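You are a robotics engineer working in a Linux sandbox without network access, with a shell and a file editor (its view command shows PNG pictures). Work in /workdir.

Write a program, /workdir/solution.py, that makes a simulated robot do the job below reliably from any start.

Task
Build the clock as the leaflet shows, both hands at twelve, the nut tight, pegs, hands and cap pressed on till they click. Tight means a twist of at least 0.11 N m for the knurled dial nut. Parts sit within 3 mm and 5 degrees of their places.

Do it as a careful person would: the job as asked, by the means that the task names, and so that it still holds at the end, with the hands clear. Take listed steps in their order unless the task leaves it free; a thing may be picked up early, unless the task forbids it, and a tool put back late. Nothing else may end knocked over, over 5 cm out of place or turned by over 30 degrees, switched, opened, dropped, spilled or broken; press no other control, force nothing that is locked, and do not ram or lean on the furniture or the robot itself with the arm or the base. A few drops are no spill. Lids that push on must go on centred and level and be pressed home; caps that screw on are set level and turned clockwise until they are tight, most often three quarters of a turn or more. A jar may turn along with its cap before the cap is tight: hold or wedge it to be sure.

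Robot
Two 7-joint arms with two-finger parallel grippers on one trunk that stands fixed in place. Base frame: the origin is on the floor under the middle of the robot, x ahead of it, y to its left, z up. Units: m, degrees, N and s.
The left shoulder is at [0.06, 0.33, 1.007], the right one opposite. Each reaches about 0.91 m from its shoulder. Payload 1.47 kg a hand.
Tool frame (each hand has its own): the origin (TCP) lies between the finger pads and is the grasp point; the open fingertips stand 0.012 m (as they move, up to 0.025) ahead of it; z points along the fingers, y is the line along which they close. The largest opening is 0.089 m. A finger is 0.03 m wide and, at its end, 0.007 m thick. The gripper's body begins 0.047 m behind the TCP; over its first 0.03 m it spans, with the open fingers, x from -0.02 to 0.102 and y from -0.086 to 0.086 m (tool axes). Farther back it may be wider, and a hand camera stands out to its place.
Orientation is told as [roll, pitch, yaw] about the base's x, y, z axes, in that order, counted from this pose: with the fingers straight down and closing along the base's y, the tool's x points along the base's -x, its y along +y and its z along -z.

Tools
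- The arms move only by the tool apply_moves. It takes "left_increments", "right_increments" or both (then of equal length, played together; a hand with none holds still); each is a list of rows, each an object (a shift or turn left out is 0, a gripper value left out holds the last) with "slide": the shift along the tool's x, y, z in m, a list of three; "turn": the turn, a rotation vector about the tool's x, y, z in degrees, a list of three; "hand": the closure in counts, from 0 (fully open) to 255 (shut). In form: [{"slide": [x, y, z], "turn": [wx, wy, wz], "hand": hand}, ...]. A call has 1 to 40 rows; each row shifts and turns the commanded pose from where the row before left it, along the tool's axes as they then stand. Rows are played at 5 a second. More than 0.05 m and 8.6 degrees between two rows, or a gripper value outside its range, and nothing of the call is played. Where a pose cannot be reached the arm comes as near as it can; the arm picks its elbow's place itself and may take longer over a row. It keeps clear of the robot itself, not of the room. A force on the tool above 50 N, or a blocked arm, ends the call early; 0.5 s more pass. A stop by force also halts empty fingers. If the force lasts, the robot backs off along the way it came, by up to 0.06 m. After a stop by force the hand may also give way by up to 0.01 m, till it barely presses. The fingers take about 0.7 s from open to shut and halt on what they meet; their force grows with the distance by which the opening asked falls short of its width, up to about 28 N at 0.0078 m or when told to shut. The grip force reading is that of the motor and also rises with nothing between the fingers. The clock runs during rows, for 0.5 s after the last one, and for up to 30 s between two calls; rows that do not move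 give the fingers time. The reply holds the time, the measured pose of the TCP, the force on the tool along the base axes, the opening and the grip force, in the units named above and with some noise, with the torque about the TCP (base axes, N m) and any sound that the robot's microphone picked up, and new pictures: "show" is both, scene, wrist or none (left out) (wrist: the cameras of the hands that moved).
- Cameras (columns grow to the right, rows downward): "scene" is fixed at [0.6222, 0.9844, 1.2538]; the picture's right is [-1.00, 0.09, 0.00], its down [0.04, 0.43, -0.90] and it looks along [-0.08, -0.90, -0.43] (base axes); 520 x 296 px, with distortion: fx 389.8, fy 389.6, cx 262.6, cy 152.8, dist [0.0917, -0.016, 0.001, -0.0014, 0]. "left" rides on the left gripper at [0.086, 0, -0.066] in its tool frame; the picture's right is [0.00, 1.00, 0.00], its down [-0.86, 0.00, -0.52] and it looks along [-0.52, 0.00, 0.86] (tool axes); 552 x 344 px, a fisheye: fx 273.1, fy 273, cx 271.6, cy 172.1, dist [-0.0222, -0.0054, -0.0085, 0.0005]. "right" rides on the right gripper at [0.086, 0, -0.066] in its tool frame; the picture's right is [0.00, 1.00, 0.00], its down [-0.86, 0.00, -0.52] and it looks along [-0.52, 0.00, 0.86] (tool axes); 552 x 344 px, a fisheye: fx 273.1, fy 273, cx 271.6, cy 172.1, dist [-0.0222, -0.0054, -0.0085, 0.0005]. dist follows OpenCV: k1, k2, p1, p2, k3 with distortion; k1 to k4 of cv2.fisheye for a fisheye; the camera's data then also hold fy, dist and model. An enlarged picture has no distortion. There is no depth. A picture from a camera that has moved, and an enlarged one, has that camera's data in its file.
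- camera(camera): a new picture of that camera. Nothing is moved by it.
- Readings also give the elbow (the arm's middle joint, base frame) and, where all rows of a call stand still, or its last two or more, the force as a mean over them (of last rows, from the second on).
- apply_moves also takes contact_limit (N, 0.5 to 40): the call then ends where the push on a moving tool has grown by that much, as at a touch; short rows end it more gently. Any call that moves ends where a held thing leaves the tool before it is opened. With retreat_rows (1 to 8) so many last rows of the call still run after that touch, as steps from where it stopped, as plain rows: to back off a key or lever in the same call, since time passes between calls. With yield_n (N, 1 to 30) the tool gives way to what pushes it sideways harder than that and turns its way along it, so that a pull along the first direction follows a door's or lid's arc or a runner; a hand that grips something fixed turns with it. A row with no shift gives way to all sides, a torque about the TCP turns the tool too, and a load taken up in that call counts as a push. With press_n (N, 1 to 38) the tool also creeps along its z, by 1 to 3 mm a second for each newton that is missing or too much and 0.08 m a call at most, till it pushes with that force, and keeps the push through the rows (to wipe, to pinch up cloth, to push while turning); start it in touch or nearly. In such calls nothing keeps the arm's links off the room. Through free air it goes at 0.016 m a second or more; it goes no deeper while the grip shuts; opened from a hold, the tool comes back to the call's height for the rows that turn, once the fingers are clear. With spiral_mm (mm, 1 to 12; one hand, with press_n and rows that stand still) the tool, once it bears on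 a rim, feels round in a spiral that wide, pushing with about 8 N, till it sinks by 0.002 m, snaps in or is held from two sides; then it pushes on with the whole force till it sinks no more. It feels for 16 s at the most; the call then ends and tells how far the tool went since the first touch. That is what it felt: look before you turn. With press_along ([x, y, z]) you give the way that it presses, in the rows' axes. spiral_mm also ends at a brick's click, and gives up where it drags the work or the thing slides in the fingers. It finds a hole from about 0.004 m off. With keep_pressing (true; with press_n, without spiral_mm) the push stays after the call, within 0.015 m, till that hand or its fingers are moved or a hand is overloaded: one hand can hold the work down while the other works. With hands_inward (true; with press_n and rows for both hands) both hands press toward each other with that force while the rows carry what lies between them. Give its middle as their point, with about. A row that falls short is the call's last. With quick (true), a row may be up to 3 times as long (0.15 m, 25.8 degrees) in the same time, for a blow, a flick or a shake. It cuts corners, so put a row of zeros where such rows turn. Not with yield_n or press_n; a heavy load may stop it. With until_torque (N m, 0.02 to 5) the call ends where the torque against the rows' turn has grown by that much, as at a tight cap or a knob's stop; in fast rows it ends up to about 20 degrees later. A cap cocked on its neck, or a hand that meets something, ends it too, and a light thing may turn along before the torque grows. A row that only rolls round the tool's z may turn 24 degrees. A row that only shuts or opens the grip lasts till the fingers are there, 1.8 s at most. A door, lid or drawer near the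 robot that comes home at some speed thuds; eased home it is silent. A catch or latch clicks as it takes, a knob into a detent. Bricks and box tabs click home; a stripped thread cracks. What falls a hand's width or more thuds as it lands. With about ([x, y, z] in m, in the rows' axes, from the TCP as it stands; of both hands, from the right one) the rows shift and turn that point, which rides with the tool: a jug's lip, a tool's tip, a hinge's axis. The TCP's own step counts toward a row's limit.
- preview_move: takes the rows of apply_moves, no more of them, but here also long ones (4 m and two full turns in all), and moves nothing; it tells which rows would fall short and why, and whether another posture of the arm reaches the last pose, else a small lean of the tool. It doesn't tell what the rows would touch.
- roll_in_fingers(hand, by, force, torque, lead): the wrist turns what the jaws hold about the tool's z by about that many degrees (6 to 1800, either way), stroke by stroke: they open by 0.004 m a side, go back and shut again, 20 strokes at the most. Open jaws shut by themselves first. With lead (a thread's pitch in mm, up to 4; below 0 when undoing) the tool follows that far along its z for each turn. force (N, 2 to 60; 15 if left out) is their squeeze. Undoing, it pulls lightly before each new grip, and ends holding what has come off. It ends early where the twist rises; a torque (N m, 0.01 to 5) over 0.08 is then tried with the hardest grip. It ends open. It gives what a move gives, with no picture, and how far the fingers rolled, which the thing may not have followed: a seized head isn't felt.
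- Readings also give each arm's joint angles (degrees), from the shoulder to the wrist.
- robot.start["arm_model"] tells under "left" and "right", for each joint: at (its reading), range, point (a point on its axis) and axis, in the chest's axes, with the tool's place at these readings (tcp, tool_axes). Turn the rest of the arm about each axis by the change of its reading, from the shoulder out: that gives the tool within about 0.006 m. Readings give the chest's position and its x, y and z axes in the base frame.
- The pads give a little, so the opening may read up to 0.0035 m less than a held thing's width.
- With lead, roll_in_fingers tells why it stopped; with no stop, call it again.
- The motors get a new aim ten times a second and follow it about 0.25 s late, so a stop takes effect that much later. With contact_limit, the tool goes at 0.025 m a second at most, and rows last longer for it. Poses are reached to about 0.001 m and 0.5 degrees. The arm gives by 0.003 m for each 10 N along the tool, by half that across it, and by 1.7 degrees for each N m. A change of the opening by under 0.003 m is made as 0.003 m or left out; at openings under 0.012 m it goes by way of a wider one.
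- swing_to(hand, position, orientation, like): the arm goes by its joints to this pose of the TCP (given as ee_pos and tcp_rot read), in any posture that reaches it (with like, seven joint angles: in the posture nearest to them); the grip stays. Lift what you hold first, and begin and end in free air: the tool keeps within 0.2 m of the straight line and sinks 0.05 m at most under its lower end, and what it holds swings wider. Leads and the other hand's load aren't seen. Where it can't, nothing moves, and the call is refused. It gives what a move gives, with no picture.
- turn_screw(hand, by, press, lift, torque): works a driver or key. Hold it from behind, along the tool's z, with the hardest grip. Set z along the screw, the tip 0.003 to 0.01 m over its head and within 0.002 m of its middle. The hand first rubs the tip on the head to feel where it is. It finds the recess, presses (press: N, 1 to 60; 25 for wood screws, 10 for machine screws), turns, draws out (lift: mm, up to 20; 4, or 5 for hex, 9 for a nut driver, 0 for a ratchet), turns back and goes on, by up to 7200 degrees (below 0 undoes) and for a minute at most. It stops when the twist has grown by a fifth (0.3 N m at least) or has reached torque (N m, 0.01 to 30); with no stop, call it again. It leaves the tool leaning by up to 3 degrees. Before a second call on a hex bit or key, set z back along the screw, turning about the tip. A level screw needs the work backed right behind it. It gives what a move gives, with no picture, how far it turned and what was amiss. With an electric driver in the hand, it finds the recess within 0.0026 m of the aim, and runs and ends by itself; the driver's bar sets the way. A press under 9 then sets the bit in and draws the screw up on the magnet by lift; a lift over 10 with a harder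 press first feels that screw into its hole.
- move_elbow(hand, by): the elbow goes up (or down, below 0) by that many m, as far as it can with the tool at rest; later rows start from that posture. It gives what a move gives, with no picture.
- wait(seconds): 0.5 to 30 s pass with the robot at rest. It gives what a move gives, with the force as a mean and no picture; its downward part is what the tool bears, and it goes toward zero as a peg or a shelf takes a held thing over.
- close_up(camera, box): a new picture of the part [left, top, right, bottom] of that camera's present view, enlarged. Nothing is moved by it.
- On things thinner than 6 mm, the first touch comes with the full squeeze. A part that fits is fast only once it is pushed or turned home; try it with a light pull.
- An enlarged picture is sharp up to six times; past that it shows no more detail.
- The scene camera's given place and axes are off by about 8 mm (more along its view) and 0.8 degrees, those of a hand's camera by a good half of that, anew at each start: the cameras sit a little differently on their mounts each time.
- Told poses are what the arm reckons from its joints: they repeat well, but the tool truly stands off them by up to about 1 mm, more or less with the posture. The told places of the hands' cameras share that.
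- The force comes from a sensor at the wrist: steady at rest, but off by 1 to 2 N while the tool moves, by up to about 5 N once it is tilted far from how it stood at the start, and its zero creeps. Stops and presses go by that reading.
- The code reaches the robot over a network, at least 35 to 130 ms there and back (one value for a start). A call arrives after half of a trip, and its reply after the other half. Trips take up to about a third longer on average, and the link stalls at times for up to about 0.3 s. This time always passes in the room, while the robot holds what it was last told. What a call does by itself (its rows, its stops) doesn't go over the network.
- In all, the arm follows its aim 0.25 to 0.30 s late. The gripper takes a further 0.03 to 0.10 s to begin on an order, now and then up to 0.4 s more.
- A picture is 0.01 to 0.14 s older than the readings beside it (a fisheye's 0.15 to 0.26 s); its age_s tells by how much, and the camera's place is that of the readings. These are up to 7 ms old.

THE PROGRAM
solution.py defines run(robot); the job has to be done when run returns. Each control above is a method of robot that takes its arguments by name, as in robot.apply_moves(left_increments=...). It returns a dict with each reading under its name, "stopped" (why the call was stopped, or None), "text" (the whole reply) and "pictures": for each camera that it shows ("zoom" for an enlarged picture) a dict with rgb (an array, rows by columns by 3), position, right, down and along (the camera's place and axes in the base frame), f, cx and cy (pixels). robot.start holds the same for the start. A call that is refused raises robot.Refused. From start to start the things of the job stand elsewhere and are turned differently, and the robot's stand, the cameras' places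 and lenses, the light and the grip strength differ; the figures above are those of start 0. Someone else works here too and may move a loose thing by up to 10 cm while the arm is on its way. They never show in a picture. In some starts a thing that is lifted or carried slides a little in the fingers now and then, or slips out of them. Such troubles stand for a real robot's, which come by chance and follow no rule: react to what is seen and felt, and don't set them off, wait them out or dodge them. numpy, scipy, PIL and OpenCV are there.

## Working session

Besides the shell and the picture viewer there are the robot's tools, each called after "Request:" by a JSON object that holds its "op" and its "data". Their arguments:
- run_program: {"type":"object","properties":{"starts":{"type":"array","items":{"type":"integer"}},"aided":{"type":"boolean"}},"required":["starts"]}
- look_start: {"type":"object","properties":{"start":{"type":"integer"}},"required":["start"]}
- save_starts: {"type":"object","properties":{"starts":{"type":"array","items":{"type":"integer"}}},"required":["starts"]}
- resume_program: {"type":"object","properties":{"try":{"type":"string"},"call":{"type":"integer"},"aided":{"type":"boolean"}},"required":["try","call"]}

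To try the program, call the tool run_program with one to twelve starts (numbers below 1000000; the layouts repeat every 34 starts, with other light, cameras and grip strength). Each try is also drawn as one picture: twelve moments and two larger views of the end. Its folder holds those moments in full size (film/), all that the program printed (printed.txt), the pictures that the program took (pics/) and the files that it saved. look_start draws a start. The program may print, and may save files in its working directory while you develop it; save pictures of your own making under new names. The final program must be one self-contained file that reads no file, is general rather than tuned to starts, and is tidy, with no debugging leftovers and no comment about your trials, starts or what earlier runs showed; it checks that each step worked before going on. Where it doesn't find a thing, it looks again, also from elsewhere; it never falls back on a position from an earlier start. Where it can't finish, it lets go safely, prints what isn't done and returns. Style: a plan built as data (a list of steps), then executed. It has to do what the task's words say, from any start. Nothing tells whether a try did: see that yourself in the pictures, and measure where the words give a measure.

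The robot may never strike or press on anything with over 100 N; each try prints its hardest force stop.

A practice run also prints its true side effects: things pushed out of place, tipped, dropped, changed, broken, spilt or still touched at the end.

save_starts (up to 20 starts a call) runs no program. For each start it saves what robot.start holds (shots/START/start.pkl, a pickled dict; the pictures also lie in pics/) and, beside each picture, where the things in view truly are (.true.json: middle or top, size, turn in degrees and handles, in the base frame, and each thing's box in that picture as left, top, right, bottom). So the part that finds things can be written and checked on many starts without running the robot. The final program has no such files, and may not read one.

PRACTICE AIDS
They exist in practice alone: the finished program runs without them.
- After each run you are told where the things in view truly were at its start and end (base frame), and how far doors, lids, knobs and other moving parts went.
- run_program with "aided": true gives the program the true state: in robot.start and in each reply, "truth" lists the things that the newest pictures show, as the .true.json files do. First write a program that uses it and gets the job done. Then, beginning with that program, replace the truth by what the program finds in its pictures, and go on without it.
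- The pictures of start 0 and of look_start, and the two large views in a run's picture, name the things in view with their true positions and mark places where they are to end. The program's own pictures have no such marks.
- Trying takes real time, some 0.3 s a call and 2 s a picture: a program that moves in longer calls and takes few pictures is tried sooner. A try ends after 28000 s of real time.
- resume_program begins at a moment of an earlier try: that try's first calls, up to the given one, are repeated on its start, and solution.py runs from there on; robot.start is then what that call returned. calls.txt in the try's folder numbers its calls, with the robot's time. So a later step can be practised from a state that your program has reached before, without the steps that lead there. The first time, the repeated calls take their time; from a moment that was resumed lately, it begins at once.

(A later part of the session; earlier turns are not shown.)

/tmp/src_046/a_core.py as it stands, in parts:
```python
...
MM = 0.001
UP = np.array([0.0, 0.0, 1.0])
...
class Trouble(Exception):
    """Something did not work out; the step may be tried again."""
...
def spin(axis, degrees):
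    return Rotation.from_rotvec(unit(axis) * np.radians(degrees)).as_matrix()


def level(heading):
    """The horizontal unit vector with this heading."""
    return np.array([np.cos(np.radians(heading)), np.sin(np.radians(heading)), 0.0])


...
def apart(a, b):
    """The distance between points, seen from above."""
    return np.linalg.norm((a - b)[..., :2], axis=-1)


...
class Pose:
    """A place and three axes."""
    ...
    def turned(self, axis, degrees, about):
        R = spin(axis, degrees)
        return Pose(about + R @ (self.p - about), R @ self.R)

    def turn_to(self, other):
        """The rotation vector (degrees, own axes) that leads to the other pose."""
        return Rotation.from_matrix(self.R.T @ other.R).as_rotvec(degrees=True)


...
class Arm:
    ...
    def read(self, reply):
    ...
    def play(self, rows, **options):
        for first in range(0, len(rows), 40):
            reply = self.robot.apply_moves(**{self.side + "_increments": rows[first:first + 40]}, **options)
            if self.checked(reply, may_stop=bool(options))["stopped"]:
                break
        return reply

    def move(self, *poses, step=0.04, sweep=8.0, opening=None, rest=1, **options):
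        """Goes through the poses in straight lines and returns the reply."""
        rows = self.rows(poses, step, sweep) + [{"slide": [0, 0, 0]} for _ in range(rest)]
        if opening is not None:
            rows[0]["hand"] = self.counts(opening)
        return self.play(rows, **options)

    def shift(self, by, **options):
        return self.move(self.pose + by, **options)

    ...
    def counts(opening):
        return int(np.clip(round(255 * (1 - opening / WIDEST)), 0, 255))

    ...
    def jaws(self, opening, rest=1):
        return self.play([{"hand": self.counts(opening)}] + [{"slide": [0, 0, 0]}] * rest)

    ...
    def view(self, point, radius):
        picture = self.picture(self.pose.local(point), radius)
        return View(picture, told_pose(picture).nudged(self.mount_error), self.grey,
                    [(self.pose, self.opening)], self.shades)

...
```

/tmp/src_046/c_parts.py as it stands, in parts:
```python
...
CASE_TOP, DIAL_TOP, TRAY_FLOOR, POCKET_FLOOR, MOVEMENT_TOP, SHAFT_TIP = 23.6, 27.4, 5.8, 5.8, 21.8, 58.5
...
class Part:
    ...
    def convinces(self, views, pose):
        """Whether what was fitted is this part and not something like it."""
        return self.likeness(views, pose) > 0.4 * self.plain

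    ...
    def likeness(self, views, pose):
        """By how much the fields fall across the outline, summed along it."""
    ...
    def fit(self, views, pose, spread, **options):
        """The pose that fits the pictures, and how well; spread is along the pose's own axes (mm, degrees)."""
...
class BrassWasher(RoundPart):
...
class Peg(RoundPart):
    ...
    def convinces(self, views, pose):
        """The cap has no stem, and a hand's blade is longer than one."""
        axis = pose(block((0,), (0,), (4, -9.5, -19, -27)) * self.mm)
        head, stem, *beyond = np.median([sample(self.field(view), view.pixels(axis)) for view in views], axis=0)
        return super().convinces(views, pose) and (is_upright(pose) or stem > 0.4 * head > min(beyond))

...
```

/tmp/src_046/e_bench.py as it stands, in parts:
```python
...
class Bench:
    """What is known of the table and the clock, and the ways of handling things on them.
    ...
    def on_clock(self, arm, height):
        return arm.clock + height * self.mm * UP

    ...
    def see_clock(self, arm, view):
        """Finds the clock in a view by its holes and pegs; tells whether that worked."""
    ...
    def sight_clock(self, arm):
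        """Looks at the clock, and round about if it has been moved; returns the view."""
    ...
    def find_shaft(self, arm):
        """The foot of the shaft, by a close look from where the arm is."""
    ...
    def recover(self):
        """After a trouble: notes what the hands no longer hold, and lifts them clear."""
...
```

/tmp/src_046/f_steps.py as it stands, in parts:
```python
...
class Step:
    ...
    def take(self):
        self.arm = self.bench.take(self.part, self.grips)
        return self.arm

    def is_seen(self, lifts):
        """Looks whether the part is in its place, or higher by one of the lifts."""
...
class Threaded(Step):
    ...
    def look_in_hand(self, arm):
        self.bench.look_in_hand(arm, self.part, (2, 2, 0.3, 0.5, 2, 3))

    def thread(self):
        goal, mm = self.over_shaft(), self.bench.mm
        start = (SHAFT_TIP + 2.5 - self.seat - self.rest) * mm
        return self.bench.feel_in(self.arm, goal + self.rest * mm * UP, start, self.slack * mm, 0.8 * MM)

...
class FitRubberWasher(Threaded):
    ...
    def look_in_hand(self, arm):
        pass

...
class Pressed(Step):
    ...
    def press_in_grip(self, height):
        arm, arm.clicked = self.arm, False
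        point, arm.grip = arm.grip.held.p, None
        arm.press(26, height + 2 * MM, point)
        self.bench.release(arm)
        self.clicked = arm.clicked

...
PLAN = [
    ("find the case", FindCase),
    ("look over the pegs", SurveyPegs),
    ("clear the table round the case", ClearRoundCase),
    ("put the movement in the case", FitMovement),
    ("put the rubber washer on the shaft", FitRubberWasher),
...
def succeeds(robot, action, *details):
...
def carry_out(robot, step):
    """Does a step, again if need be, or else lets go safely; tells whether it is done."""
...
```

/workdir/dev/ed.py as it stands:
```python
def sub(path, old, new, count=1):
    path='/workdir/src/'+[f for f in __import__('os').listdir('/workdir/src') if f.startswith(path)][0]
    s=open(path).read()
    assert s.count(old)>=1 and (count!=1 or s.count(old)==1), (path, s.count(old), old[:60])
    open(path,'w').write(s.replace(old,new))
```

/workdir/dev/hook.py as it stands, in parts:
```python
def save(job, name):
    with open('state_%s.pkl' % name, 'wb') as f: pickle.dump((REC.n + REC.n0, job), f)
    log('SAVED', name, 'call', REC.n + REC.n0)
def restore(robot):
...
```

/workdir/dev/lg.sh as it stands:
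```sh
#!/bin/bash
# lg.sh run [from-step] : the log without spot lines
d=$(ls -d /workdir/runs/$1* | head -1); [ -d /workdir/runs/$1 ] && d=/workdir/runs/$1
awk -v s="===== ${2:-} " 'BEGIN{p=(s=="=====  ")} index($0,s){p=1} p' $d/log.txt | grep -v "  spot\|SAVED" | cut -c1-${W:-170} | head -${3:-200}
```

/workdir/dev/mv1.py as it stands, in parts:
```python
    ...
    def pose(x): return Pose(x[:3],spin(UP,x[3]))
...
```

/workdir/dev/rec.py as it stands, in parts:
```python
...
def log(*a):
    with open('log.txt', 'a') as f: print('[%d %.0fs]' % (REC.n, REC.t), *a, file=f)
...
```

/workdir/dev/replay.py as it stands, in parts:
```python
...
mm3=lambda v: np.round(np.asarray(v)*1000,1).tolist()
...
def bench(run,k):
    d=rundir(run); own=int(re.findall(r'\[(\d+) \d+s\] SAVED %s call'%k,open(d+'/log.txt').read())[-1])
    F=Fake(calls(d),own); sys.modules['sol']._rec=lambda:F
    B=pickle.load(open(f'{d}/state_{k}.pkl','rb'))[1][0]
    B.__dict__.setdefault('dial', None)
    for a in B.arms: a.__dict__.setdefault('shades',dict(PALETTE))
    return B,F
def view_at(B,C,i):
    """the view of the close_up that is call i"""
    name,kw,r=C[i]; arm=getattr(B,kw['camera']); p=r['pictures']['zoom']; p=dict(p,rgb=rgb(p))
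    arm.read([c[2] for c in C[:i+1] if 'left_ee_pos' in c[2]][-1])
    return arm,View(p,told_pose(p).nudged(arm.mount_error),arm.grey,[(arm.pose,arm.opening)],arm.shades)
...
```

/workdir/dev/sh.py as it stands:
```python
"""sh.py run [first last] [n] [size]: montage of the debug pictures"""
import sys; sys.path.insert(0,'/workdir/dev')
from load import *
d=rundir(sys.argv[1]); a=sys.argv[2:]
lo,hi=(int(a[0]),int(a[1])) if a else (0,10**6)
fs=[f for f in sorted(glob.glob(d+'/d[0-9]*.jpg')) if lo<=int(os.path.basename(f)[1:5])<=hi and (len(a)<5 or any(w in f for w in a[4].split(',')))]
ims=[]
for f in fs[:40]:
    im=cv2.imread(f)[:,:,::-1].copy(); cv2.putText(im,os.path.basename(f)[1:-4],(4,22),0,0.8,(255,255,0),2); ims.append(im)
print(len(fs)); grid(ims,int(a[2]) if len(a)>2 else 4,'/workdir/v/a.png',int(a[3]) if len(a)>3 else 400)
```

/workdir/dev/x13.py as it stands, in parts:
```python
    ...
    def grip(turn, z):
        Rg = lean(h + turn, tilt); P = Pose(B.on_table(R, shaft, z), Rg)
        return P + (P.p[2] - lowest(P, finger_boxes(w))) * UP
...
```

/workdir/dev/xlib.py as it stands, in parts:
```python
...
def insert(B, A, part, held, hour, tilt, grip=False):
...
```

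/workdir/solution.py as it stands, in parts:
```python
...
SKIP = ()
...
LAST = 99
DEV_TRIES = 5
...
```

```bash
cd /workdir && for r in runs/042_* runs/043_* runs/044_* runs/046_*; do n=$(grep -c stroke $r/log.txt); if [ $n -gt 0 ]; then b=$(basename $r); echo "$b $n  $(W=200 dev/lg.sh $b 19 80 | grep feel | tail -1 | cut -d']' -f2-) | $(grep twists $r/log.txt | cut -d' ' -f4- | tr '\n' ' ')"; fi; done; grep -h TROUBLE runs/046_*/log.txt | cut -d' ' -f4- | cut -c1-90 | sed 's/row [0-9]*/row/' | sort | uniq -c | sort -rn; grep -h weight runs/046_*/log.txt | python -c "
import sys,re,numpy as np
v=np.array([[float(x) for x in re.findall(r'-?\d+\.\d*',l.split('weight')[1])] for l in sys.stdin]); print(len(v), np.sort(v[:,2])[-20:])"
```

```text
042_start7 25   feel [0.0, 0.0, 0.0] [0.0, -0.1, 2.6] through 3.9 | [ 0.06  0.04 -0.    0.04  0.08] [0.09 0.08 0.07 0.02 0.03] [ 0.14  0.14  0.12  0.14  0.14  0.11  0.09  0.06 -0.04] [0.18 0.17 0.19 0.21 0.23] 
043_start12 21   feel [0.0, 0.0, 0.0] [-0.2, 0.2, 2.8] through 4.6 | [0.09 0.16 0.09 0.09 0.11 0.17 0.18 0.19 0.14 0.2  0.23] 
043_start17 21   feel [0.0, 0.0, 0.0] [-0.1, 0.3, 1.7] through 3.9 | [ 0.01 -0.06  0.01  0.04  0.02] [0.12 0.14 0.14 0.1  0.09 0.03 0.08 0.14 0.15 0.16 0.17 0.18 0.22 0.17] 
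043_start8 20   feel [0.0, 0.0, 0.0] [-0.2, 0.3, 3.1] through 4.6 | [0.05 0.09 0.11 0.13 0.11 0.12 0.15 0.16 0.16 0.18 0.18 0.19 0.17 0.23] 
044_start13 20   feel [0.0, 0.0, 0.0] [0.0, -0.1, 3.0] through 4.5 | [ 0.12  0.11  0.12  0.13  0.14  0.16  0.15  0.19  0.16  0.14  0.11  0.08 -0.01] [0.03 0.06 0.09 0.13 0.19 0.2  0.22] 
044_start3 22   feel [0.0, 0.0, 0.0] [0.3, 0.0, 2.6] through 4.3 | [0.1  0.11 0.14 0.13 0.14 0.14 0.15 0.18 0.14 0.14 0.12 0.09 0.01 0.06] [0.03 0.07 0.12 0.18 0.17 0.21 0.22] 
044_start6 17   feel [0.0, 0.0, 0.0] [-0.1, 0.2, 4.1] through 6.0 | [0.09 0.12 0.11 0.14 0.13 0.11 0.12 0.2  0.19 0.22] 
046_start34 21   feel [0.0, 0.0, 0.0] [0.1, 0.2, 2.1] through 3.5 | [0.01 0.05 0.1  0.1  0.1  0.13 0.14 0.12 0.14 0.14 0.18 0.17 0.2  0.18] 
046_start35 23   feel [0.0, 0.0, 0.0] [0.1, -0.3, 2.5] through 4.2 | [0.01 0.01 0.02 0.05 0.1 ] [0.02 0.03 0.03 0.04 0.06] [ 0.04  0.04 -0.05  0.04  0.05] [0.09 0.08 0.04 0.07 0.11 0.11 0.12 0.15 0.13 0.13 0.15 0.2  0.19 0.16] 
046_start36 17   feel [0.0, 0.0, 0.0] [0.0, 0.3, 2.6] through 4.7 | [0.09 0.1  0.11 0.14 0.12 0.14 0.17 0.18 0.13 0.17 0.19 0.25] 
046_start38 28   feel [0.0, 0.0, 0.0] [0.4, 0.1, 2.9] through 9.5 | [0.08 0.06 0.02 0.   0.08] [0.12 0.13 0.11 0.07 0.06 0.03] [0.2  0.19 0.23 0.21 0.15] 
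046_start39 21   feel [0.0, 0.0, 0.0] [-0.3, -0.1, 1.9] through 3.9 | [ 0.05 -0.02  0.07  0.09  0.1   0.1   0.11  0.15  0.14  0.15  0.17  0.14  0.15  0.17] 
046_start44 22   feel [0.0, 0.0, 0.0] [0.2, -0.2, 3.3] through 5.2 | [-0.    0.08  0.1   0.07  0.12  0.15  0.14  0.04  0.16  0.2   0.19  0.16  0.22  0.24] 
046_start48 20   feel [0.0, 0.0, 0.0] [0.3, 0.1, 3.3] through 4.8 | [0.06 0.04 0.11 0.1  0.11 0.12 0.12 0.14 0.14 0.15 0.16 0.19 0.21 0.24] 
      8 no brass washer is found
      7 stopped in row (right hand): the held thing left the tool; the commanded pose is now the
      7 no rubber washer is found
      4 the part does not sit in its place
      4 the nut is not in the fingers
      3 something is in the way of the orange peg
      2 the teal peg is not in the fingers
      2 the orange peg has moved
      2 the movement has moved
      1 the teal peg does not go into place
      1 the nut does not get tight
      1 stopped in row (left hand): the held thing left the tool; the commanded pose is now the
      1 stopped in row (left hand): the arm was blocked; the commanded pose is now the measured 
      1 stopped (right hand): the held thing left the tool; the commanded pose is now the measured
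      1 stopped (left hand): the held thing left the tool; the commanded pose is now the measured 
      1 something is in the way of the teal peg
261 [0.5 0.5 0.5 0.5 0.5 0.5 0.6 0.6 0.6 0.6 0.6 0.7 0.7 0.8 0.8 0.8 0.8 0.9
 0.9 0.9]
```

```bash
cd /workdir && cat src/d_grips.py; cat dev/build.py dev/main.py
```

```text
# ---------------------------------------------------------------- choosing a grip

def ceiling(view, scale):
    """How high above the table what each pixel shows may reach: a tray's rim, a socket, or anything else."""
    size = int(10 * MM * scale) | 1
    broad = cv2.morphologyEx(binary_fill_holes(view.colourful()).astype(np.uint8), cv2.MORPH_OPEN,
                             cv2.getStructuringElement(cv2.MORPH_ELLIPSE, (size, size)))
    painted = np.max([view.tint(colour) for colour in PALETTE if colour not in ("grey", "wood")], axis=0) > 0.4
    return np.where(painted, 60.0, TRAY_FLOOR + np.where(broad, Peg.socket, 5.5))


def surroundings(views, part, pose, table):
    """Points on the things round a part: what is colourful in all views, the last of them from above."""
    solid, top, count = part.solid(pose), views[-1], 0
    floor = np.r_[pose.p[:2], np.vstack(solid)[:, 2].min()]
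    across, up = np.arange(-45, 45.1, 1.25), np.arange(1, 29, 1.0)
    cells = floor + MM * np.stack(np.meshgrid(across, across, up), axis=-1)
    filled = sample(top.silhouette(solid, 0.8 * MM), top.pixels(cells)) < 0.5
    filled &= cells[..., 2] < table + part.mm * sample(ceiling(top, top.scale_at(floor)), top.pixels(cells))
    for view in views:
        pixels = view.pixels(cells)
        filled &= ~view.shows(pixels) | (sample(view.colourful(), pixels) > 0.5)
        count = count + view.shows(pixels)
    filled = binary_opening(filled & (count > 1), np.ones((2, 2, 2)))
    return cells[filled & ~binary_erosion(filled)]


def pinch(point, heading, tilt, width, back=None):
    """The tool's pose at which the pads' lower corners stand either side of a point, so far behind it."""
    R = lean(heading, tilt)
    back = 3 * MM * np.cos(np.radians(2 * tilt)) if back is None else back
    lift = 31 * MM * np.sin(np.radians(max(-tilt, 0)))
    return Pose(point - back * level(heading) + lift * UP - R @ [-15 * MM, 0.0, tip_reach(width)], R)


class Grip:
    """A way to hold a part: its pose in the tool's frame, its width there, and how awkward that is."""

    def __init__(self, part, pose, tool, width, room, cost=0.0, tips=False):
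        self.part, self.held, self.width = part, tool.inverse() @ pose, width
        self.opening, self.cost, self.tips, self.source = width + room, cost, tips, pose
        self.ready = False             # whether the part can be fitted from this grip

    def tool(self, pose):
        """Where the tool is when the part has this pose."""
        return pose @ self.held.inverse()

    def upright(self, point, heading):
        """Where the tool is when it leans toward the heading and the part stands upright at the point."""
        R = lean(heading, np.degrees(np.arctan2(self.held.R[0, 2], -self.held.R[2, 2])))
        return Pose(point - R @ self.held.p, R)


ROOMS = ((9 * MM, 0.0), (4.5 * MM, 0.5))


def upright_grips(part, pose, heading, lows, tilts):
    """Grips across a part that stands as it is to end; lows and tilts are listed from the best on."""
    width = part.width * part.mm
    return [Grip(part, pose, pinch(pose.p + low * MM * UP, heading + turn, tilt, width), width, room,
                 cost + abs(turn) / 100 + 0.3 * lows.index(low) + 0.2 * tilts.index(tilt))
            for turn in range(-80, 81, 20) for low in lows for tilt in tilts for room, cost in ROOMS]


def stem_grips(peg, pose):
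    """Grips on the stem of a lying peg that leave its head free for the other hand."""
    width, heading = peg.stem_width * peg.mm, heading_of(pose.R[:, 2])
    return [Grip(peg, pose, pinch(pose.p - 4.8 * peg.mm * UP, heading, 0, width, (31 + gap) * MM),
                 width, 0.8 * room, cost + 0.15 * gap) for gap in (2.5, 5) for room, cost in ROOMS]


def contacts(points, heading):
    """Where two pads that close across the heading first touch a solid with these corners."""
    across = np.outer((-1, 1), points @ level(heading + 90))
    return np.array([points[side > side.max() - 0.3 * MM].mean(axis=0) for side in across])


def ways_to_pinch(part, pose):
    """Headings across which a part can be pinched, each with the two contacts, the floor under them and a cost."""
    solid, lying = part.solid(pose), is_lying(pose)
    body = np.vstack(solid) if lying else solid[0]
    axis, floor = heading_of(pose.R[:, 2 if lying else 0]), body[:, 2].min()
    ways = [(axis + turn, contacts(body, axis + turn), floor, 0.4 * (lying and turn % 90 > 0))
            for turn in range(0, 360, 15)]
    if isinstance(part, Peg) and not is_upright(pose):
        stem = pose(part.mm * circle(part.stem_width / 2, -8 if lying else -6))
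        ways += [(axis + turn, contacts(stem, axis + turn), floor if lying else pose.p[2], 0.0)
                 for turn in range(0, 360, 180 if lying else 15)]
    return ways


# Leans of the tool, each with how far behind the contacts the pads' lower corners stand (mm).
STANCES = ((0, 15), (0, 4), (0, 27), (-5, 4), (13, 2.5), (27, 2), (45, 0))


def loose_grips(part, pose, bearing):
    """Grips that do to carry a part to a free place; some of them can tip it over there."""
    grips, body = [], part.solid(pose)[0]
    for heading, touch, floor, cost in ways_to_pinch(part, pose):
        width, span = np.abs((touch[1] - touch[0]) @ np.column_stack([level(heading + 90), level(heading)]))
        tips = not is_lying(pose) or abs(wrap(heading - heading_of(pose.R[:, 2]))) < 1
        for (tilt, back), low in product(STANCES, (1.2, 3.2, 5.5) if width > 6 * MM else (1.2,)):
            tool = pinch(np.r_[touch.mean(axis=0)[:2], floor + low * MM], heading, tilt, width,
                         back * MM + span / 2 * np.sign(15 - back))
            on_pads = (np.abs(tool.local(touch)) < [14 * MM, 1, tip_reach(width) - 0.3 * MM]).all()
            if on_pads and gap_to_boxes(tool.local(body), finger_boxes(width + MM)) > 0:
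                awkward = cost + abs(wrap(heading - bearing)) / 400 + abs(back - 15) / 50 + abs(tilt) / 80 + low / 8
                grips += [Grip(part, pose, tool, width, room, awkward + more, tips and tilt < 0) for room, more in ROOMS]
    return grips


def footprint(grip, pose):
    """Points of a part and of the fingertips that open round it."""
    finger = MM * np.vstack([block(np.linspace(-16, 16, 5), (0, 8), (0, -12)), block((-9, 0, 9), (13,), (-12,))])
    fingers = np.vstack([on_finger(finger, grip.opening, sign) for sign in (-1, 1)])
    corners = np.vstack([piece[::max(1, len(piece) // 8)] for piece in grip.part.solid(pose)])
    return np.vstack([grip.tool(pose)(fingers), *np.linspace(pose.p, corners, 4)])


def clearance(grip, things):
    """How far the hand stays from the nearest of the points while it closes for a grip."""
    tool = grip.tool(grip.source)
    boxes = np.vstack([hand_boxes(grip.opening), finger_boxes(grip.width + 2 * MM)])
    low = np.array([lowest(tool, box[None]) for box in boxes]) < things[:, 2].max(initial=0) + 5 * MM
    return gap_to_boxes(tool.local(things), boxes[low])


def best_grip(arm, grips, things, least):
    """The grip within reach that keeps best clear of the things, if by the least gap; else None."""
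    best, most = None, -np.inf
    for grip in sorted(grips, key=lambda grip: grip.cost):
        if 2.0 - grip.cost <= most:
            break
        if arm.reaches(grip.tool(grip.source)):
            gap = clearance(grip, things)
            worth = min(gap / MM, 2.0) - grip.cost
            if gap >= least and worth > most and arm.can_take(grip.tool(grip.source)):
                best, most = grip, worth
    return best
"""build.py [run:state ...]: dev build of solution.py; env LAST, TRIES, MAIN"""
import sys,glob,base64,zlib,pickle,re,os
sys.path.insert(0,'/workdir/dev'); os.chdir('/workdir')
from load import stream
parts=['dev/head.py']+sorted(glob.glob('src/*.py'))+['dev/rec.py','dev/hook.py']
text=''.join(open(f).read() for f in parts); states=[]
for a in sys.argv[1:]:
    r,k=a.split(':'); d='runs/'+r if os.path.isdir('runs/'+r) else glob.glob(f'runs/{r}*')[0]
    raw=open(f'{d}/state_{k}.pkl','rb').read()
    own,n=map(int,re.findall(r'\[(\d+) \d+s\] SAVED %s call (\d+)'%k,open(d+'/log.txt').read())[-1])
    R=[c[2] for c in stream(d+'/calls.pkl')[:own+1] if 'left_ee_pos' in c[2]][-1]
    states.append((list(R['left_ee_pos'])+list(R['right_ee_pos'])+[R['time']/1000],base64.b64encode(zlib.compress(raw)).decode()))
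    print('resume',d[5:],'call',n,'of',len(open(d+'/calls.txt').read().splitlines()))
text+='\nSKIP = %s'%os.environ.get('SKIP','()')+'\nSTATES = %r\nLAST = %s\nDEV_TRIES = %s\n'%(states,os.environ.get('LAST',99),os.environ.get('TRIES',3))+open(os.environ.get('MAIN','dev/main.py')).read()
compile(text,'solution.py','exec'); open('solution.py','w').write(text)
def run(robot):
    job = restore(robot); B, first = job if job else (Bench(REC), 0)
    global TRIES
    TRIES = DEV_TRIES; ok = True; t0 = time.time()
    try:
        for i, (name, kind, *details) in list(enumerate(PLAN))[first:LAST]:
            if i in SKIP: continue
            log('=====', i, name, 'cpu %.0f' % time.process_time())
            if i > first: save((B, i), str(i))
            if not carry_out(REC, kind(B, *details)): print('FAILED', i, name); ok = False; break
        if ok and LAST < len(PLAN): save((B, LAST), str(LAST))
        else:
            for arm in B.arms: succeeds(REC, B.park, arm)
            if ok: print('built')
    except Exception:
        log(traceback.format_exc()); print('CRASH', traceback.format_exc()[-300:])
```

```bash
cd /workdir && grep -n -B7 -A6 "arm was blocked" runs/046_start44/log.txt | cut -c1-200; echo; grep -n -B26 -A12 "does not go into place" runs/046_start53/log.txt | cut -c1-130 | grep -v "  spot" | sed -n '1,10p;24,40p'; echo; grep -n -B2 "in the way" runs/046_start*/log.txt | cut -c10-170
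```

```text
156-[384 521s] meet [588.2, -224.3, 842.6] [-0.2, -0.1, 0.0] 0.98 tilt 35 [ -23.    30.9   11.1  115.7   73.3   65.2 -175.4] [ 26.4  56.2   4.5  80.6 -75.8 -39.9  11.3]
157-[386 524s] taken [0.1, 0.1, 0.6] w 12.4 [ 0.6 -1.6  0.6]
158-[392 534s] REFUSED swing_to it found no way there; nothing moved
159-[396 539s] hole [[0.1, -0.3, 0.0]]
160-[397 539s] in hand [0.0, 0.0, 0.0] [-0.3  0.  -0. ] 0.91
161-[399 543s] face -0.5
162-[403 548s] feel [0.0, 0.0, 0.0] [0.0, -0.2, 9.2] through 10.6
163:[417 568s] TROUBLE stopped in row 4 (left hand): the arm was blocked; the commanded pose is now the measured one
164-[426 579s] clock left [-0.6, -0.1, 0.0] 1.13
165-[427 579s] sits ([-0.9, 0.6, 9.1], [-0.0, 0.0, -0.6]) 0.6 24.8
166-[435 594s] fingertips tilt 10 height 4.3
167-[445 608s] press 0:-0 3:-0.2 4:0.5 7:0.8 8:1.2 9:4 11:4.1 13:4.4 15:4.9 17:5 19:6.1 20:6.1 22:6.4 25:6.6 0:-0 3:0.3 6:0.2 8:0.2 12:0.4 15:0.5 18:1.1 20:2.1 24:2.2 26:2.3 25:5.5 [-1.0, -2.2, -5.5] 
168-[451 615s] clock right [-0.1, -0.4, 0.0] 1.26
169-[452 615s] sits ([-1.1, 0.8, 8.9], [-0.0, -0.0, 0.2]) 0.68 25.8

348-[1091 1484s] in hand [0.3, 0.1, 0.0] [ 0.3  0.6 -0. ] 0.99
349-[1096 1493s] meet [600.6, -120.7, 839.9] [0.7, 1.9, 0.0] 0.98 tilt 30 [  -6.4   29.1    8.1  117.2   86.    56.5 -175.1] [ 16.
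350-[1098 1496s] taken [0.1, 0.0, 0.2] w 12.0 [0.  0.3 0.2]
351-[1104 1506s] REFUSED swing_to it found no way there; nothing moved
352-[1108 1511s] hole [[0.1, 2.1, 0.0]]
353-[1109 1511s] in hand [-0.1, -0.1, -0.1] [-0.2 -0.5 -0. ] 0.88
354-[1111 1515s] face -1.0
355-[1117 1522s] feel [0.0, 0.0, 0.0] [0.0, 0.3, 9.8] through 9.8
356-[1120 1525s] feel [1.7, 1.0, 0.0] [-0.2, -0.3, 10.2] through 9.8
357-[1122 1528s] feel [0.0, 2.0, 0.0] [0.0, -0.2, 10.5] through 9.8
371-[1183 1597s] feel [1.0, -3.9, 0.0] [-0.1, 0.2, 11.0] through 9.8
372-[1186 1600s] feel [2.8, -2.8, 0.0] [0.0, -0.3, 11.0] through 9.8
373-[1189 1604s] feel [3.9, -1.0, 0.0] [-0.5, 0.5, 10.8] through 9.8
374:[1189 1604s] TROUBLE the teal peg does not go into place
375-[1197 1613s] clock left [0.0, 0.4, 0.0] 6.31
376-[1198 1613s] sits ([0.0, 0.0, 0.0], [0.0, 0.0, 0.0]) 0.0 0.0
377-[1204 1624s] laid [605.7, 436.5, 757.4] worth 10.0 [0.6, 0.1, -0.9]
379-[1231 1658s] inspect teal peg ([635.6, 444.0, 756.0], [128.1, 126.0, 0.1]) tilt 180 0.94 23.8
380-[1231 1658s] relocate tips gap 6.7
381-[1237 1665s] close [0.1, -0.5, 0.0] 1.0 w 11.8 cost 0.44 ([-11.5, 0.0, 19.0], [-3.6, 4.3, -74.9])
382-[1240 1670s] picked [-0.3, -0.2, -0.2] w 12.0 [0.5 0.5 0.4] 28.0
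383-[1241 1672s] weight [0.  0.2 0. ]
384-[1248 1685s] laid [601.7, 438.3, 754.8] worth 9.8 [0.2, 0.6, 2.2]
385-[1263 1704s] inspect teal peg ([597.4, 439.9, 752.9], [-118.6, -18.9, -116.5]) tilt 91 0.87 38.6
386-[1266 1708s] close [-0.2, -1.0, 0.0] 1.0 w 4.7 cost 0.38 ([18.5, 0.0, 19.9], [-0.0, 88.9, -0.0])

start38/log.txt-171-[451 604s] relocate  gap -0.9
start38/log.txt-172-[457 615s] close [0.1, 0.0, 0.0] 1.0 w 12.6 cost 1.31 ([-4.6, 0.0, 24.1], [0.1, 89.7, 0.1])
start38/log.txt:173:[459 618s] TROUBLE something is in the way of the orange peg

start38/log.txt-177-[479 639s] relocate  gap -0.3
start38/log.txt-178-[485 651s] close [0.2, 0.6, 0.0] 1.0 w 23.0 cost 1.50 ([6.7, -0.1, 24.1], [90.3, 52.1, -91.0])
start38/log.txt:179:[487 654s] TROUBLE something is in the way of the orange peg

start38/log.txt-183-[507 676s] relocate  gap -0.9
start38/log.txt-184-[513 688s] close [0.4, 1.1, 0.0] 0.96 w 12.6 cost 1.51 ([-6.5, 0.0, 23.7], [120.8, -0.0, -133.4])
start38/log.txt:185:[517 694s] TROUBLE something is in the way of the orange peg

start45/log.txt-208-[544 754s] relocate  gap -0.5
start45/log.txt-209-[550 771s] close [0.2, 0.2, 0.0] 0.95 w 14.9 cost 0.83 ([-12.7, -1.2, 19.7], [-11.9, 89.2, 11.6])
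start45/log.txt:210:[552 775s] TROUBLE something is in the way of the teal peg
```

```bash
cd /workdir && python - <<'E'
import re,glob,numpy as np
first=[];later=[]
for d in sorted(glob.glob('runs/04[2346]_*')):
    L=open(d+'/log.txt').read().split('\n'); on=False
    for l in L:
        if '] face' in l: on=True;n=0
        elif '=====' in l: on=False
        elif on and '] feel' in l:
            v=[float(x) for x in re.findall(r'-?\d+\.\d*',l.split('feel')[1])]
            (first if n==0 else later).append(round(v[6]+1.2-v[5],1)); n+=1
print(len(first),np.sort(first)[:40],np.median(first)); print(np.sort(later))
E
W=170 dev/lg.sh 046_start38 8 40; python dev/sh.py 046_start38 430 560 4 400 inspect,close
```

```text
249 [-0.2 -0.2  0.3  0.4  0.6  0.7  0.7  0.8  0.9  0.9  1.   1.   1.   1.1
  1.1  1.1  1.1  1.2  1.2  1.2  1.3  1.3  1.3  1.4  1.5  1.5  1.5  1.5
  1.5  1.5  1.5  1.5  1.6  1.6  1.6  1.6  1.6  1.6  1.7  1.7] 2.4
[-0.2 -0.1 -0.1 -0.1 -0.1 -0.1 -0.1 -0.1 -0.1  0.   0.   0.   0.   0.
  0.   0.   0.   0.   0.   0.   0.   0.1  0.1  0.1  0.1  0.1  0.1  0.1
  0.2  0.2  0.2  0.2  0.3  0.3  0.4  0.5  0.5  0.5  0.5  0.6  0.7  0.8
  0.8  0.9  0.9  1.   1.1  1.1  1.2  1.3  1.3  1.5  1.5  1.5  1.7  1.8
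  1.8  2.   2.   2.4  2.5  2.5  2.8  2.9  3.2  3.2  3.4  3.4]
[435 583s] ===== 8 press an orange peg in at 6 cpu 20
[451 604s] inspect orange peg ([677.0, -258.0, 760.4], [-93.0, -50.4, -92.4]) tilt 90 0.99 33.6
[451 604s] relocate  gap -0.9
[457 615s] close [0.1, 0.0, 0.0] 1.0 w 12.6 cost 1.31 ([-4.6, 0.0, 24.1], [0.1, 89.7, 0.1])
[459 618s] TROUBLE something is in the way of the orange peg
[467 628s] clock right [-0.2, -0.1, 0.0] -4.44
[468 628s] sits ([-0.8, -0.1, 14.2], [0.0, -0.0, -0.1]) 0.11 2.6
[479 639s] inspect orange peg ([676.8, -258.0, 760.5], [-93.2, -50.6, -92.3]) tilt 90 0.99 31.4
[479 639s] relocate  gap -0.3
[485 651s] close [0.2, 0.6, 0.0] 1.0 w 23.0 cost 1.50 ([6.7, -0.1, 24.1], [90.3, 52.1, -91.0])
[487 654s] TROUBLE something is in the way of the orange peg
[495 664s] clock right [-0.2, 0.1, 0.0] -4.43
[496 664s] sits ([-1.6, 0.4, 9.4], [-0.0, -0.0, -0.1]) 0.11 3.0
[507 676s] inspect orange peg ([675.8, -258.5, 760.5], [-93.2, -50.9, -92.1]) tilt 91 0.98 33.7
[507 676s] relocate  gap -0.9
[513 688s] close [0.4, 1.1, 0.0] 0.96 w 12.6 cost 1.51 ([-6.5, 0.0, 23.7], [120.8, -0.0, -133.4])
[517 694s] TROUBLE something is in the way of the orange peg
[525 705s] clock right [0.3, -0.3, 0.0] -4.46
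[526 705s] sits ([-0.8, 0.3, 14.2], [-0.0, -0.0, -0.2]) 0.11 2.7
[537 716s] inspect orange peg ([675.7, -258.4, 760.4], [-93.1, -50.3, -92.3]) tilt 90 0.93 33.7
[537 716s] relocate  gap -0.5
[543 730s] close [0.2, 0.3, 0.0] 1.0 w 23.6 cost 1.80 ([-14.4, -0.7, 21.1], [98.8, 31.0, -41.0])
[548 738s] picked [-0.2, 0.1, -0.2] w 23.7 [-0.3 -0.4 -0.3] 28.7
[549 739s] weight [ 0.   0.1 -0.1]
[554 748s] laid [732.1, -375.4, 761.6] worth 7.4 [-0.3, -0.8, -1.9]
[568 765s] inspect orange peg ([730.2, -375.2, 760.7], [-94.8, -48.1, -95.0]) tilt 90 0.96 31.1
[571 769s] close [0.3, -0.2, 0.0] 1.0 w 5.0 cost 0.38 ([18.5, 0.0, 19.6], [0.0, 90.1, 0.0])
[576 776s] picked [0.6, 0.3, 0.4] w 4.8 [-0.3 -0.2 -0.4] 26.0
[577 777s] weight [ 0.   0.  -0.1]
[583 786s] in hand [0.3, 0.1, 0.0] [ 0.2  0.5 -0. ] 1.0
[588 793s] meet [586.2, -212.6, 855.2] [0.2, -0.8, 0.0] 1.0 tilt 30 [ -14.7   26.     4.   119.    77.1   64.7 -174.9] [ 25.9  52.1   3.9  84.1 -77.6 -38.9  13.3]
[590 796s] taken [0.4, 0.0, -0.1] w 12.9 [-1.5  0.1  0.7]
[596 805s] REFUSED swing_to it found no way there; nothing moved
[600 810s] hole [[-0.3, 0.0, 0.0]]
[601 810s] in hand [-0.4, 0.0, -0.3] [-0.2  0.3 -0. ] 0.8
[603 814s] face -1.3
[608 820s] feel [0.0, 0.0, 0.0] [0.1, -0.5, 10.3] through 10.2
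[610 822s] feel [1.7, 1.0, 0.0] [-0.1, 0.2, 11.2] through 10.2
[615 827s] feel [0.0, 2.0, 0.0] [0.2, -0.4, 11.5] through 10.2
[620 833s] feel [-1.7, 1.0, 0.0] [0.4, 0.1, 9.6] through 10.2
8
```

View /workdir/v/a.png

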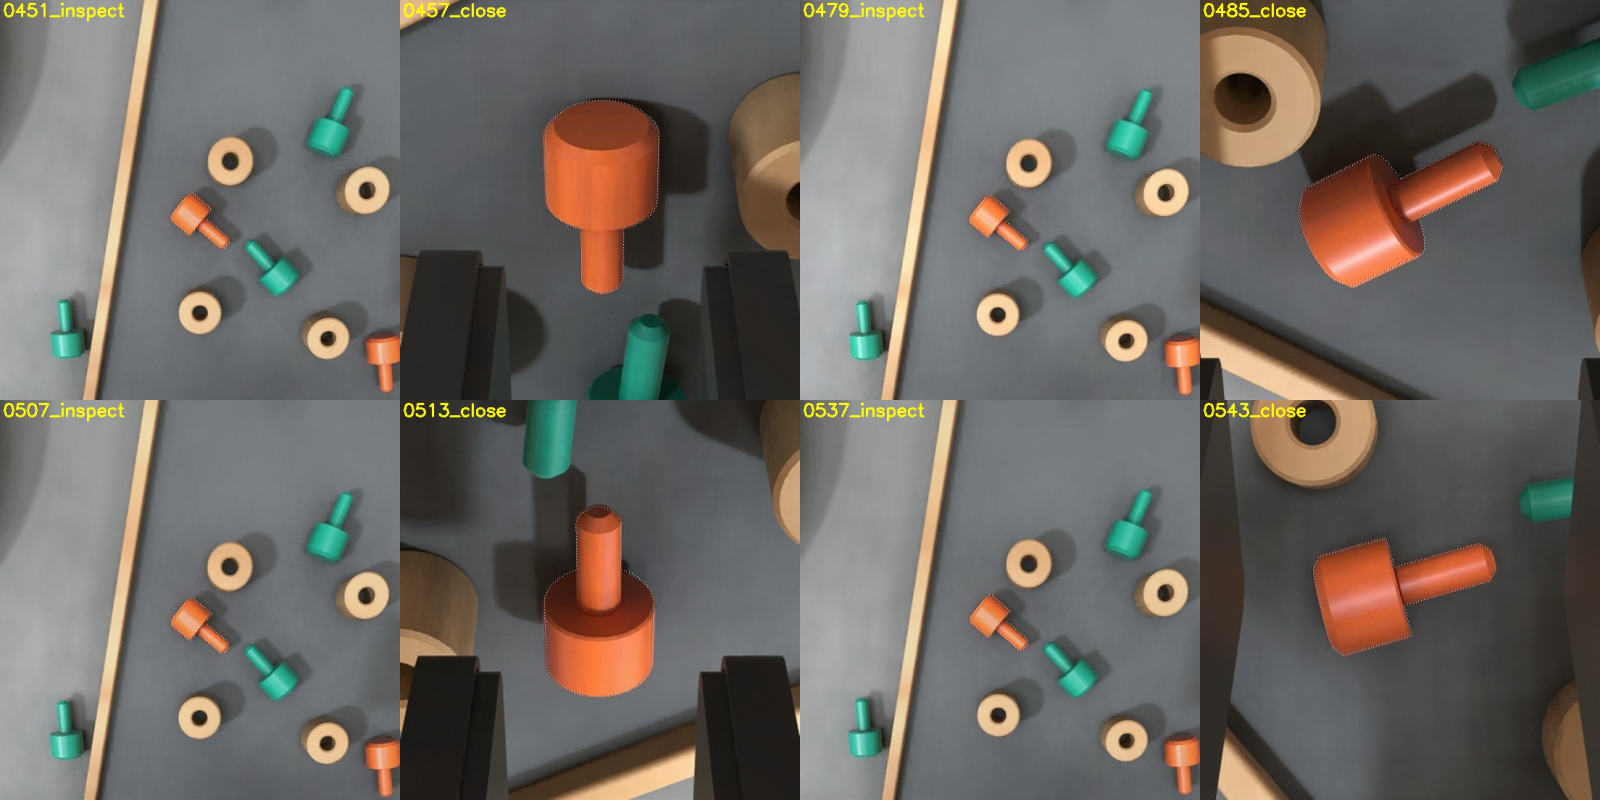

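```bash
cd /workdir && python - <<'E'
import sys; sys.path.insert(0,'dev')
from ed import sub
sub('c','''class Hand(RoundPart):''','''class Gleam(Part):
    """A brass part as it looks from straight above, where it mirrors the light."""

    def __init__(self, part):
        self.mm, self.pieces = part.mm, part.pieces

    def field(self, view):
        return view.light


class Hand(RoundPart):''')
sub('c','''    def guesses(self, view, floor, half):
        field, found = self.field(view), []
''','''    def fit(self, views, pose, spread):
        """The blade may have swung about the round hub."""
        swung = [pose @ Pose(R=spin(UP, angle)) for angle in range(-45, 46, 3)]
        return super().fit(views, max(swung, key=lambda each: self.likeness(views, each)), spread)

    def guesses(self, view, floor, half):
        field, found = self.field(view), []
''')
sub('c','def fit(self, views, pose, spread, **options):','def fit(self, views, pose, spread):')
sub('c','np.zeros(6), spread, **options)','np.zeros(6), spread)')
sub('f','''    def is_seen(self, lifts):
        """Looks whether the part is in its place, or higher by one of the lifts."""
        self.bench.sight_clock(self.arm)
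        home, part = self.home(self.arm), self.part
''','''    def is_seen(self, part, lifts=(0.0,)):
        """Looks whether the part is in its place, or higher by one of the lifts; a soft one may hang askew."""
        self.bench.sight_clock(self.arm)
        home = self.home(self.arm)
''')
sub('f','''        return quality > 0.4 and apart(pose.p, home.p) < 2.5 * MM
''','''        self.turned = home.turn_to(pose)[2]
        return (quality > 0.4 or part.soft and part.convinces([view], pose)) and apart(pose.p, home.p) < 2.5 * MM
''')
sub('f','return self.is_seen({0.0,','return self.is_seen(self.part, {0.0,')
sub('f','self.is_seen([0.0])','self.is_seen(self.part)')
sub('f','''    lows, tilts = (-3.0,), (35, 45, 52)
''','''    lows, tilts = (-3.0,), (35, 45, 52)

    def sits(self):
        return self.is_seen(Gleam(self.part))
''')
sub('f','face + 2 * MM, face - 1.2 * MM','face + 2 * MM, face - 0.9 * MM')
sub('f','range(26)','range(36)')
E
for r in runs/04[2346]_*; do python - $r <<'E'
import sys,re
L=open(sys.argv[1]+'/log.txt').read().split('\n'); prev=''; n=sum('] picked' in l for l in L); out=[]
for l in L:
    m=re.search(r'===== (\d+)',l)
    if m: k=m.group(1)
    if 'left the tool' in l or 'not in the fingers' in l: out.append('%s:%s%s'%(k,prev,'' if 'left the' in l else '?'))
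    if l.startswith('[') and 'REFUSED' not in l: prev=l.split()[2]
if out: print(sys.argv[1][5:],n,out)
E
done
```

```text
042_start12 5 ['3:picked?']
042_start6 4 ['3:picked?']
043_start13 8 ['7:picked?', '7:picked?', '7:picked?', '7:picked?', '7:picked?']
043_start14 3 ['6:taken?']
043_start15 5 ['4:shaft']
043_start16 16 ['14:picked?']
043_start17 27 ['7:picked?', '16:picked?', '16:picked?', '17:close']
043_start2 4 ['3:picked?', '3:picked?', '3:picked?']
044_start11 3 ['3:picked']
044_start13 36 ['6:picked', '6:laid', '6:picked', '9:picked', '14:picked', '16:picked']
044_start16 3 ['3:picked', '4:shaft']
044_start18 20 ['15:laid']
044_start19 2 ['4:shaft']
046_start38 31 ['12:weight', '12:weight?', '17:weight']
046_start39 28 ['13:picked', '13:weight']
046_start44 29 ['16:close', '17:picked?']
046_start49 3 ['4:shaft']
046_start50 27 ['11:weight', '15:weight', '19:weight', '19:clock?', '19:clock?', '19:clock?', '19:clock?']
046_start53 22 ['4:weight']
```

```bash
cd /workdir && python - <<'E'
import sys; sys.path.insert(0,'dev')
from ed import sub
sub('e','''        """The foot of the shaft, by a close look from where the arm is."""''','''        """The foot of the shaft, by a close look from where the arm is, or else by one at the whole clock."""''')
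sub('e','''            raise Trouble("the shaft is not where it was")
''','''            self.sight_clock(arm)
            return arm.clock.p
''')
sub('f','''        home = self.home(arm) + (bench.find_shaft(arm) - arm.clock.p)
        self.look_in_hand(arm)
        goal = self.goal(arm, arm.grip, home)
''','''        foot = bench.find_shaft(arm)
        self.look_in_hand(arm)
        goal = self.goal(arm, arm.grip, self.home(arm) + (foot - arm.clock.p))
''')
sub('f','''    twist = 0.13                   # N m, to be read at least

''','''    twist = 0.13                   # N m, to be read at least
    missing = False                # from above the washer looks like the nut; the fingers tell them apart

    def place(self):
        self.missing = False
        super().place()

    def sits(self):
        return not self.missing and self.is_seen(Gleam(self.part))

''')
sub('f','''            if arm.opening < opening - 0.012:
                raise Trouble("the nut is not in the fingers")
''','''            self.missing = arm.opening < opening - 0.012
            if self.missing:
                raise Trouble("the nut is not on the shaft")
''')
sub('f','''    def place(self):
        self.press_in_grip(self.thread())
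''','''    def place(self):
        height, arm = self.thread(), self.arm
        self.look_in_hand(arm)
        hand = arm.pose @ arm.grip.held
        log('askew %.1f' % hand.turn_to(arm.clock)[2])
        if abs(hand.turn_to(arm.clock)[2]) > 1.5:
            arm.move(arm.pose.turned(UP, hand.turn_to(arm.clock)[2], hand.p), sweep=2)
        self.press_in_grip(height)
''')
E
cat > dev/q14.py <<'E'
"""replay of the first sits view of a step with Gleam"""
import sys; sys.path.insert(0,'/workdir/dev')
from replay import *
for d in sorted(glob.glob('/workdir/runs/04[346]_*')):
    run=os.path.basename(d)
    if not os.path.exists(d+'/state_18.pkl'): continue
    B,F=bench(run,18); C=F.C; k=None; done=set(); out=[]
    for l in open(d+'/log.txt'):
        m=re.search(r'===== (\d+)',l)
        if m: k=int(m.group(1))
        if '] sits' in l and k in (18,19) and k not in done:
            done.add(k); i=int(l[1:].split()[0])
            arm,v=view_at(B,C,i-1); B.see_clock(arm,v); arm,v=view_at(B,C,i)
            part=Gleam((BrassWasher if k==18 else Nut)(B.mm)); home=B.on_clock(arm,DIAL_TOP if k==18 else 29)
            pose,q=part.fit([v],home,(1,1,3,0,0,4)); out.append((k,mm3(pose.p-home.p),round(float(q),2)))
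        if '] shaft' in l and k==18 and 'n' not in done:
            done.add('n'); arm,v=view_at(B,C,int(l[1:].split()[0])); part=Gleam(BrassWasher(B.mm))
            out.append(('neg',round(float(part.fit([v],B.on_clock(arm,DIAL_TOP),(1,1,3,0,0,4))[1]),2)))
    print(run,out)
E
python dev/q14.py
```

```text
043_start12 [('neg', 0.0), (18, [-0.6, -1.1, 0.2], 1.0), (19, [-0.5, -0.6, -0.3], 0.99)]
043_start17 [('neg', 0.0), (18, [-0.2, -1.1, 0.6], 1.0), (19, [0.2, -0.6, -0.2], 1.0)]
043_start8 [('neg', 0.0), (18, [-0.4, 0.2, 0.1], 1.0), (19, [0.5, -0.2, -0.2], 0.98)]
044_start13 [('neg', 0.0), (18, [0.1, 0.6, 0.2], 1.0), (19, [-0.1, 0.5, -0.2], 1.0)]
044_start3 [('neg', 0.0), (18, [-0.7, -0.0, 0.1], 1.0), (19, [-0.0, 0.0, -0.2], 1.0)]
044_start6 [('neg', 0.0), (18, [-0.5, -0.7, 0.1], 1.0), (19, [-0.5, -0.7, -0.4], 1.0)]
046_start34 [('neg', 0.0), (18, [0.4, -0.9, 0.4], 1.0), (19, [0.2, -0.5, -0.3], 0.99)]
046_start35 [('neg', 0.0), (18, [0.1, 0.1, 0.0], 1.0), (19, [0.2, -0.2, -0.3], 1.0)]
046_start36 [('neg', 0.0), (18, [0.2, -0.7, 0.2], 1.0), (19, [0.4, -0.0, -0.3], 0.98)]
046_start38 [('neg', 0.0), (18, [-0.4, -1.1, 0.2], 1.0), (19, [-0.7, -0.6, -0.2], 1.0)]
046_start39 [('neg', 0.0), (18, [0.6, -1.0, 0.4], 1.0), (19, [0.3, -0.2, -0.2], 0.99)]
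046_start44 [('neg', 0.0), (18, [0.6, 0.1, 0.1], 1.0), (19, [0.4, 0.2, -0.1], 0.98)]
046_start45 [('neg', 0.0), (18, [-0.8, -0.3, 0.2], 1.0)]
046_start48 [('neg', 0.0), (18, [0.2, -0.1, 0.1], 1.0), (19, [0.1, 0.1, -0.3], 0.97)]
046_start50 [('neg', 0.0), (18, [0.4, -1.1, 0.2], 1.0), (19, [0.7, -1.2, 0.1], 1.0)]
046_start53 [('neg', 0.0), (18, [0.2, -0.1, 0.3], 1.0)]
```

```bash
cd /workdir && cat > dev/x15.py <<'E'
def run(robot):
    job = restore(robot); B, first = job if job else (Bench(REC), 0)
    global TRIES
    TRIES = DEV_TRIES; take = Bench.take; now = {}
    def dropping(self, part, grips):
        arm = take(self, part, grips)
        if now.pop('drop', False):
            rng = np.random.default_rng(int(abs(self.right.clock.p[1]) * 1e4) + now['i'] + SEED)
            arm.shift(rng.uniform(0.01, 0.06) * UP, step=0.02, rest=0)
            way = level(rng.uniform(0, 360))
            rows = arm.rows([arm.pose + (rng.uniform(0.02, 0.04) * way + 0.02 * UP)], 0.01, 8)
            rows[-2]['hand'] = arm.counts(arm.opening + 0.012); arm.play(rows); arm.jaws(0)
            raise Trouble('DROPPED')
        return arm
    Bench.take = dropping
    try:
        for i, (name, kind, *details) in list(enumerate(PLAN))[first:LAST]:
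            if i in SKIP: continue
            log('=====', i, name, 'cpu %.0f' % time.process_time())
            if i > first: save((B, i), str(i))
            now.update(drop=i in DROP and not (job and i == first and NODROP_FIRST), i=i)
            step = kind(B, *details)
            if now['drop']:
                succeeds(REC, step.attempt, False); B.recover(); save((B, i), '%dd' % i)
            if not carry_out(REC, step): print('FAILED', i, name)
        for arm in B.arms: succeeds(REC, B.park, arm)
    except Exception:
        log(traceback.format_exc()); print('CRASH', traceback.format_exc()[-300:])
E
cat > dev/drop.sh <<'E'
#!/bin/bash
# DROP=.. SEED=.. drop.sh [run:state]
(echo "DROP=(${DROP}); SEED=${SEED:-0}; NODROP_FIRST=${NDF:-True}"; cat /workdir/dev/x15.py) > /tmp/main_drop.py
MAIN=/tmp/main_drop.py python /workdir/dev/build.py "$@"
E
chmod +x dev/drop.sh; DROP=4,18,19,20,21,22 TRIES=2 SKIP="range(6,18)" dev/drop.sh
```

```text
(no output)
```

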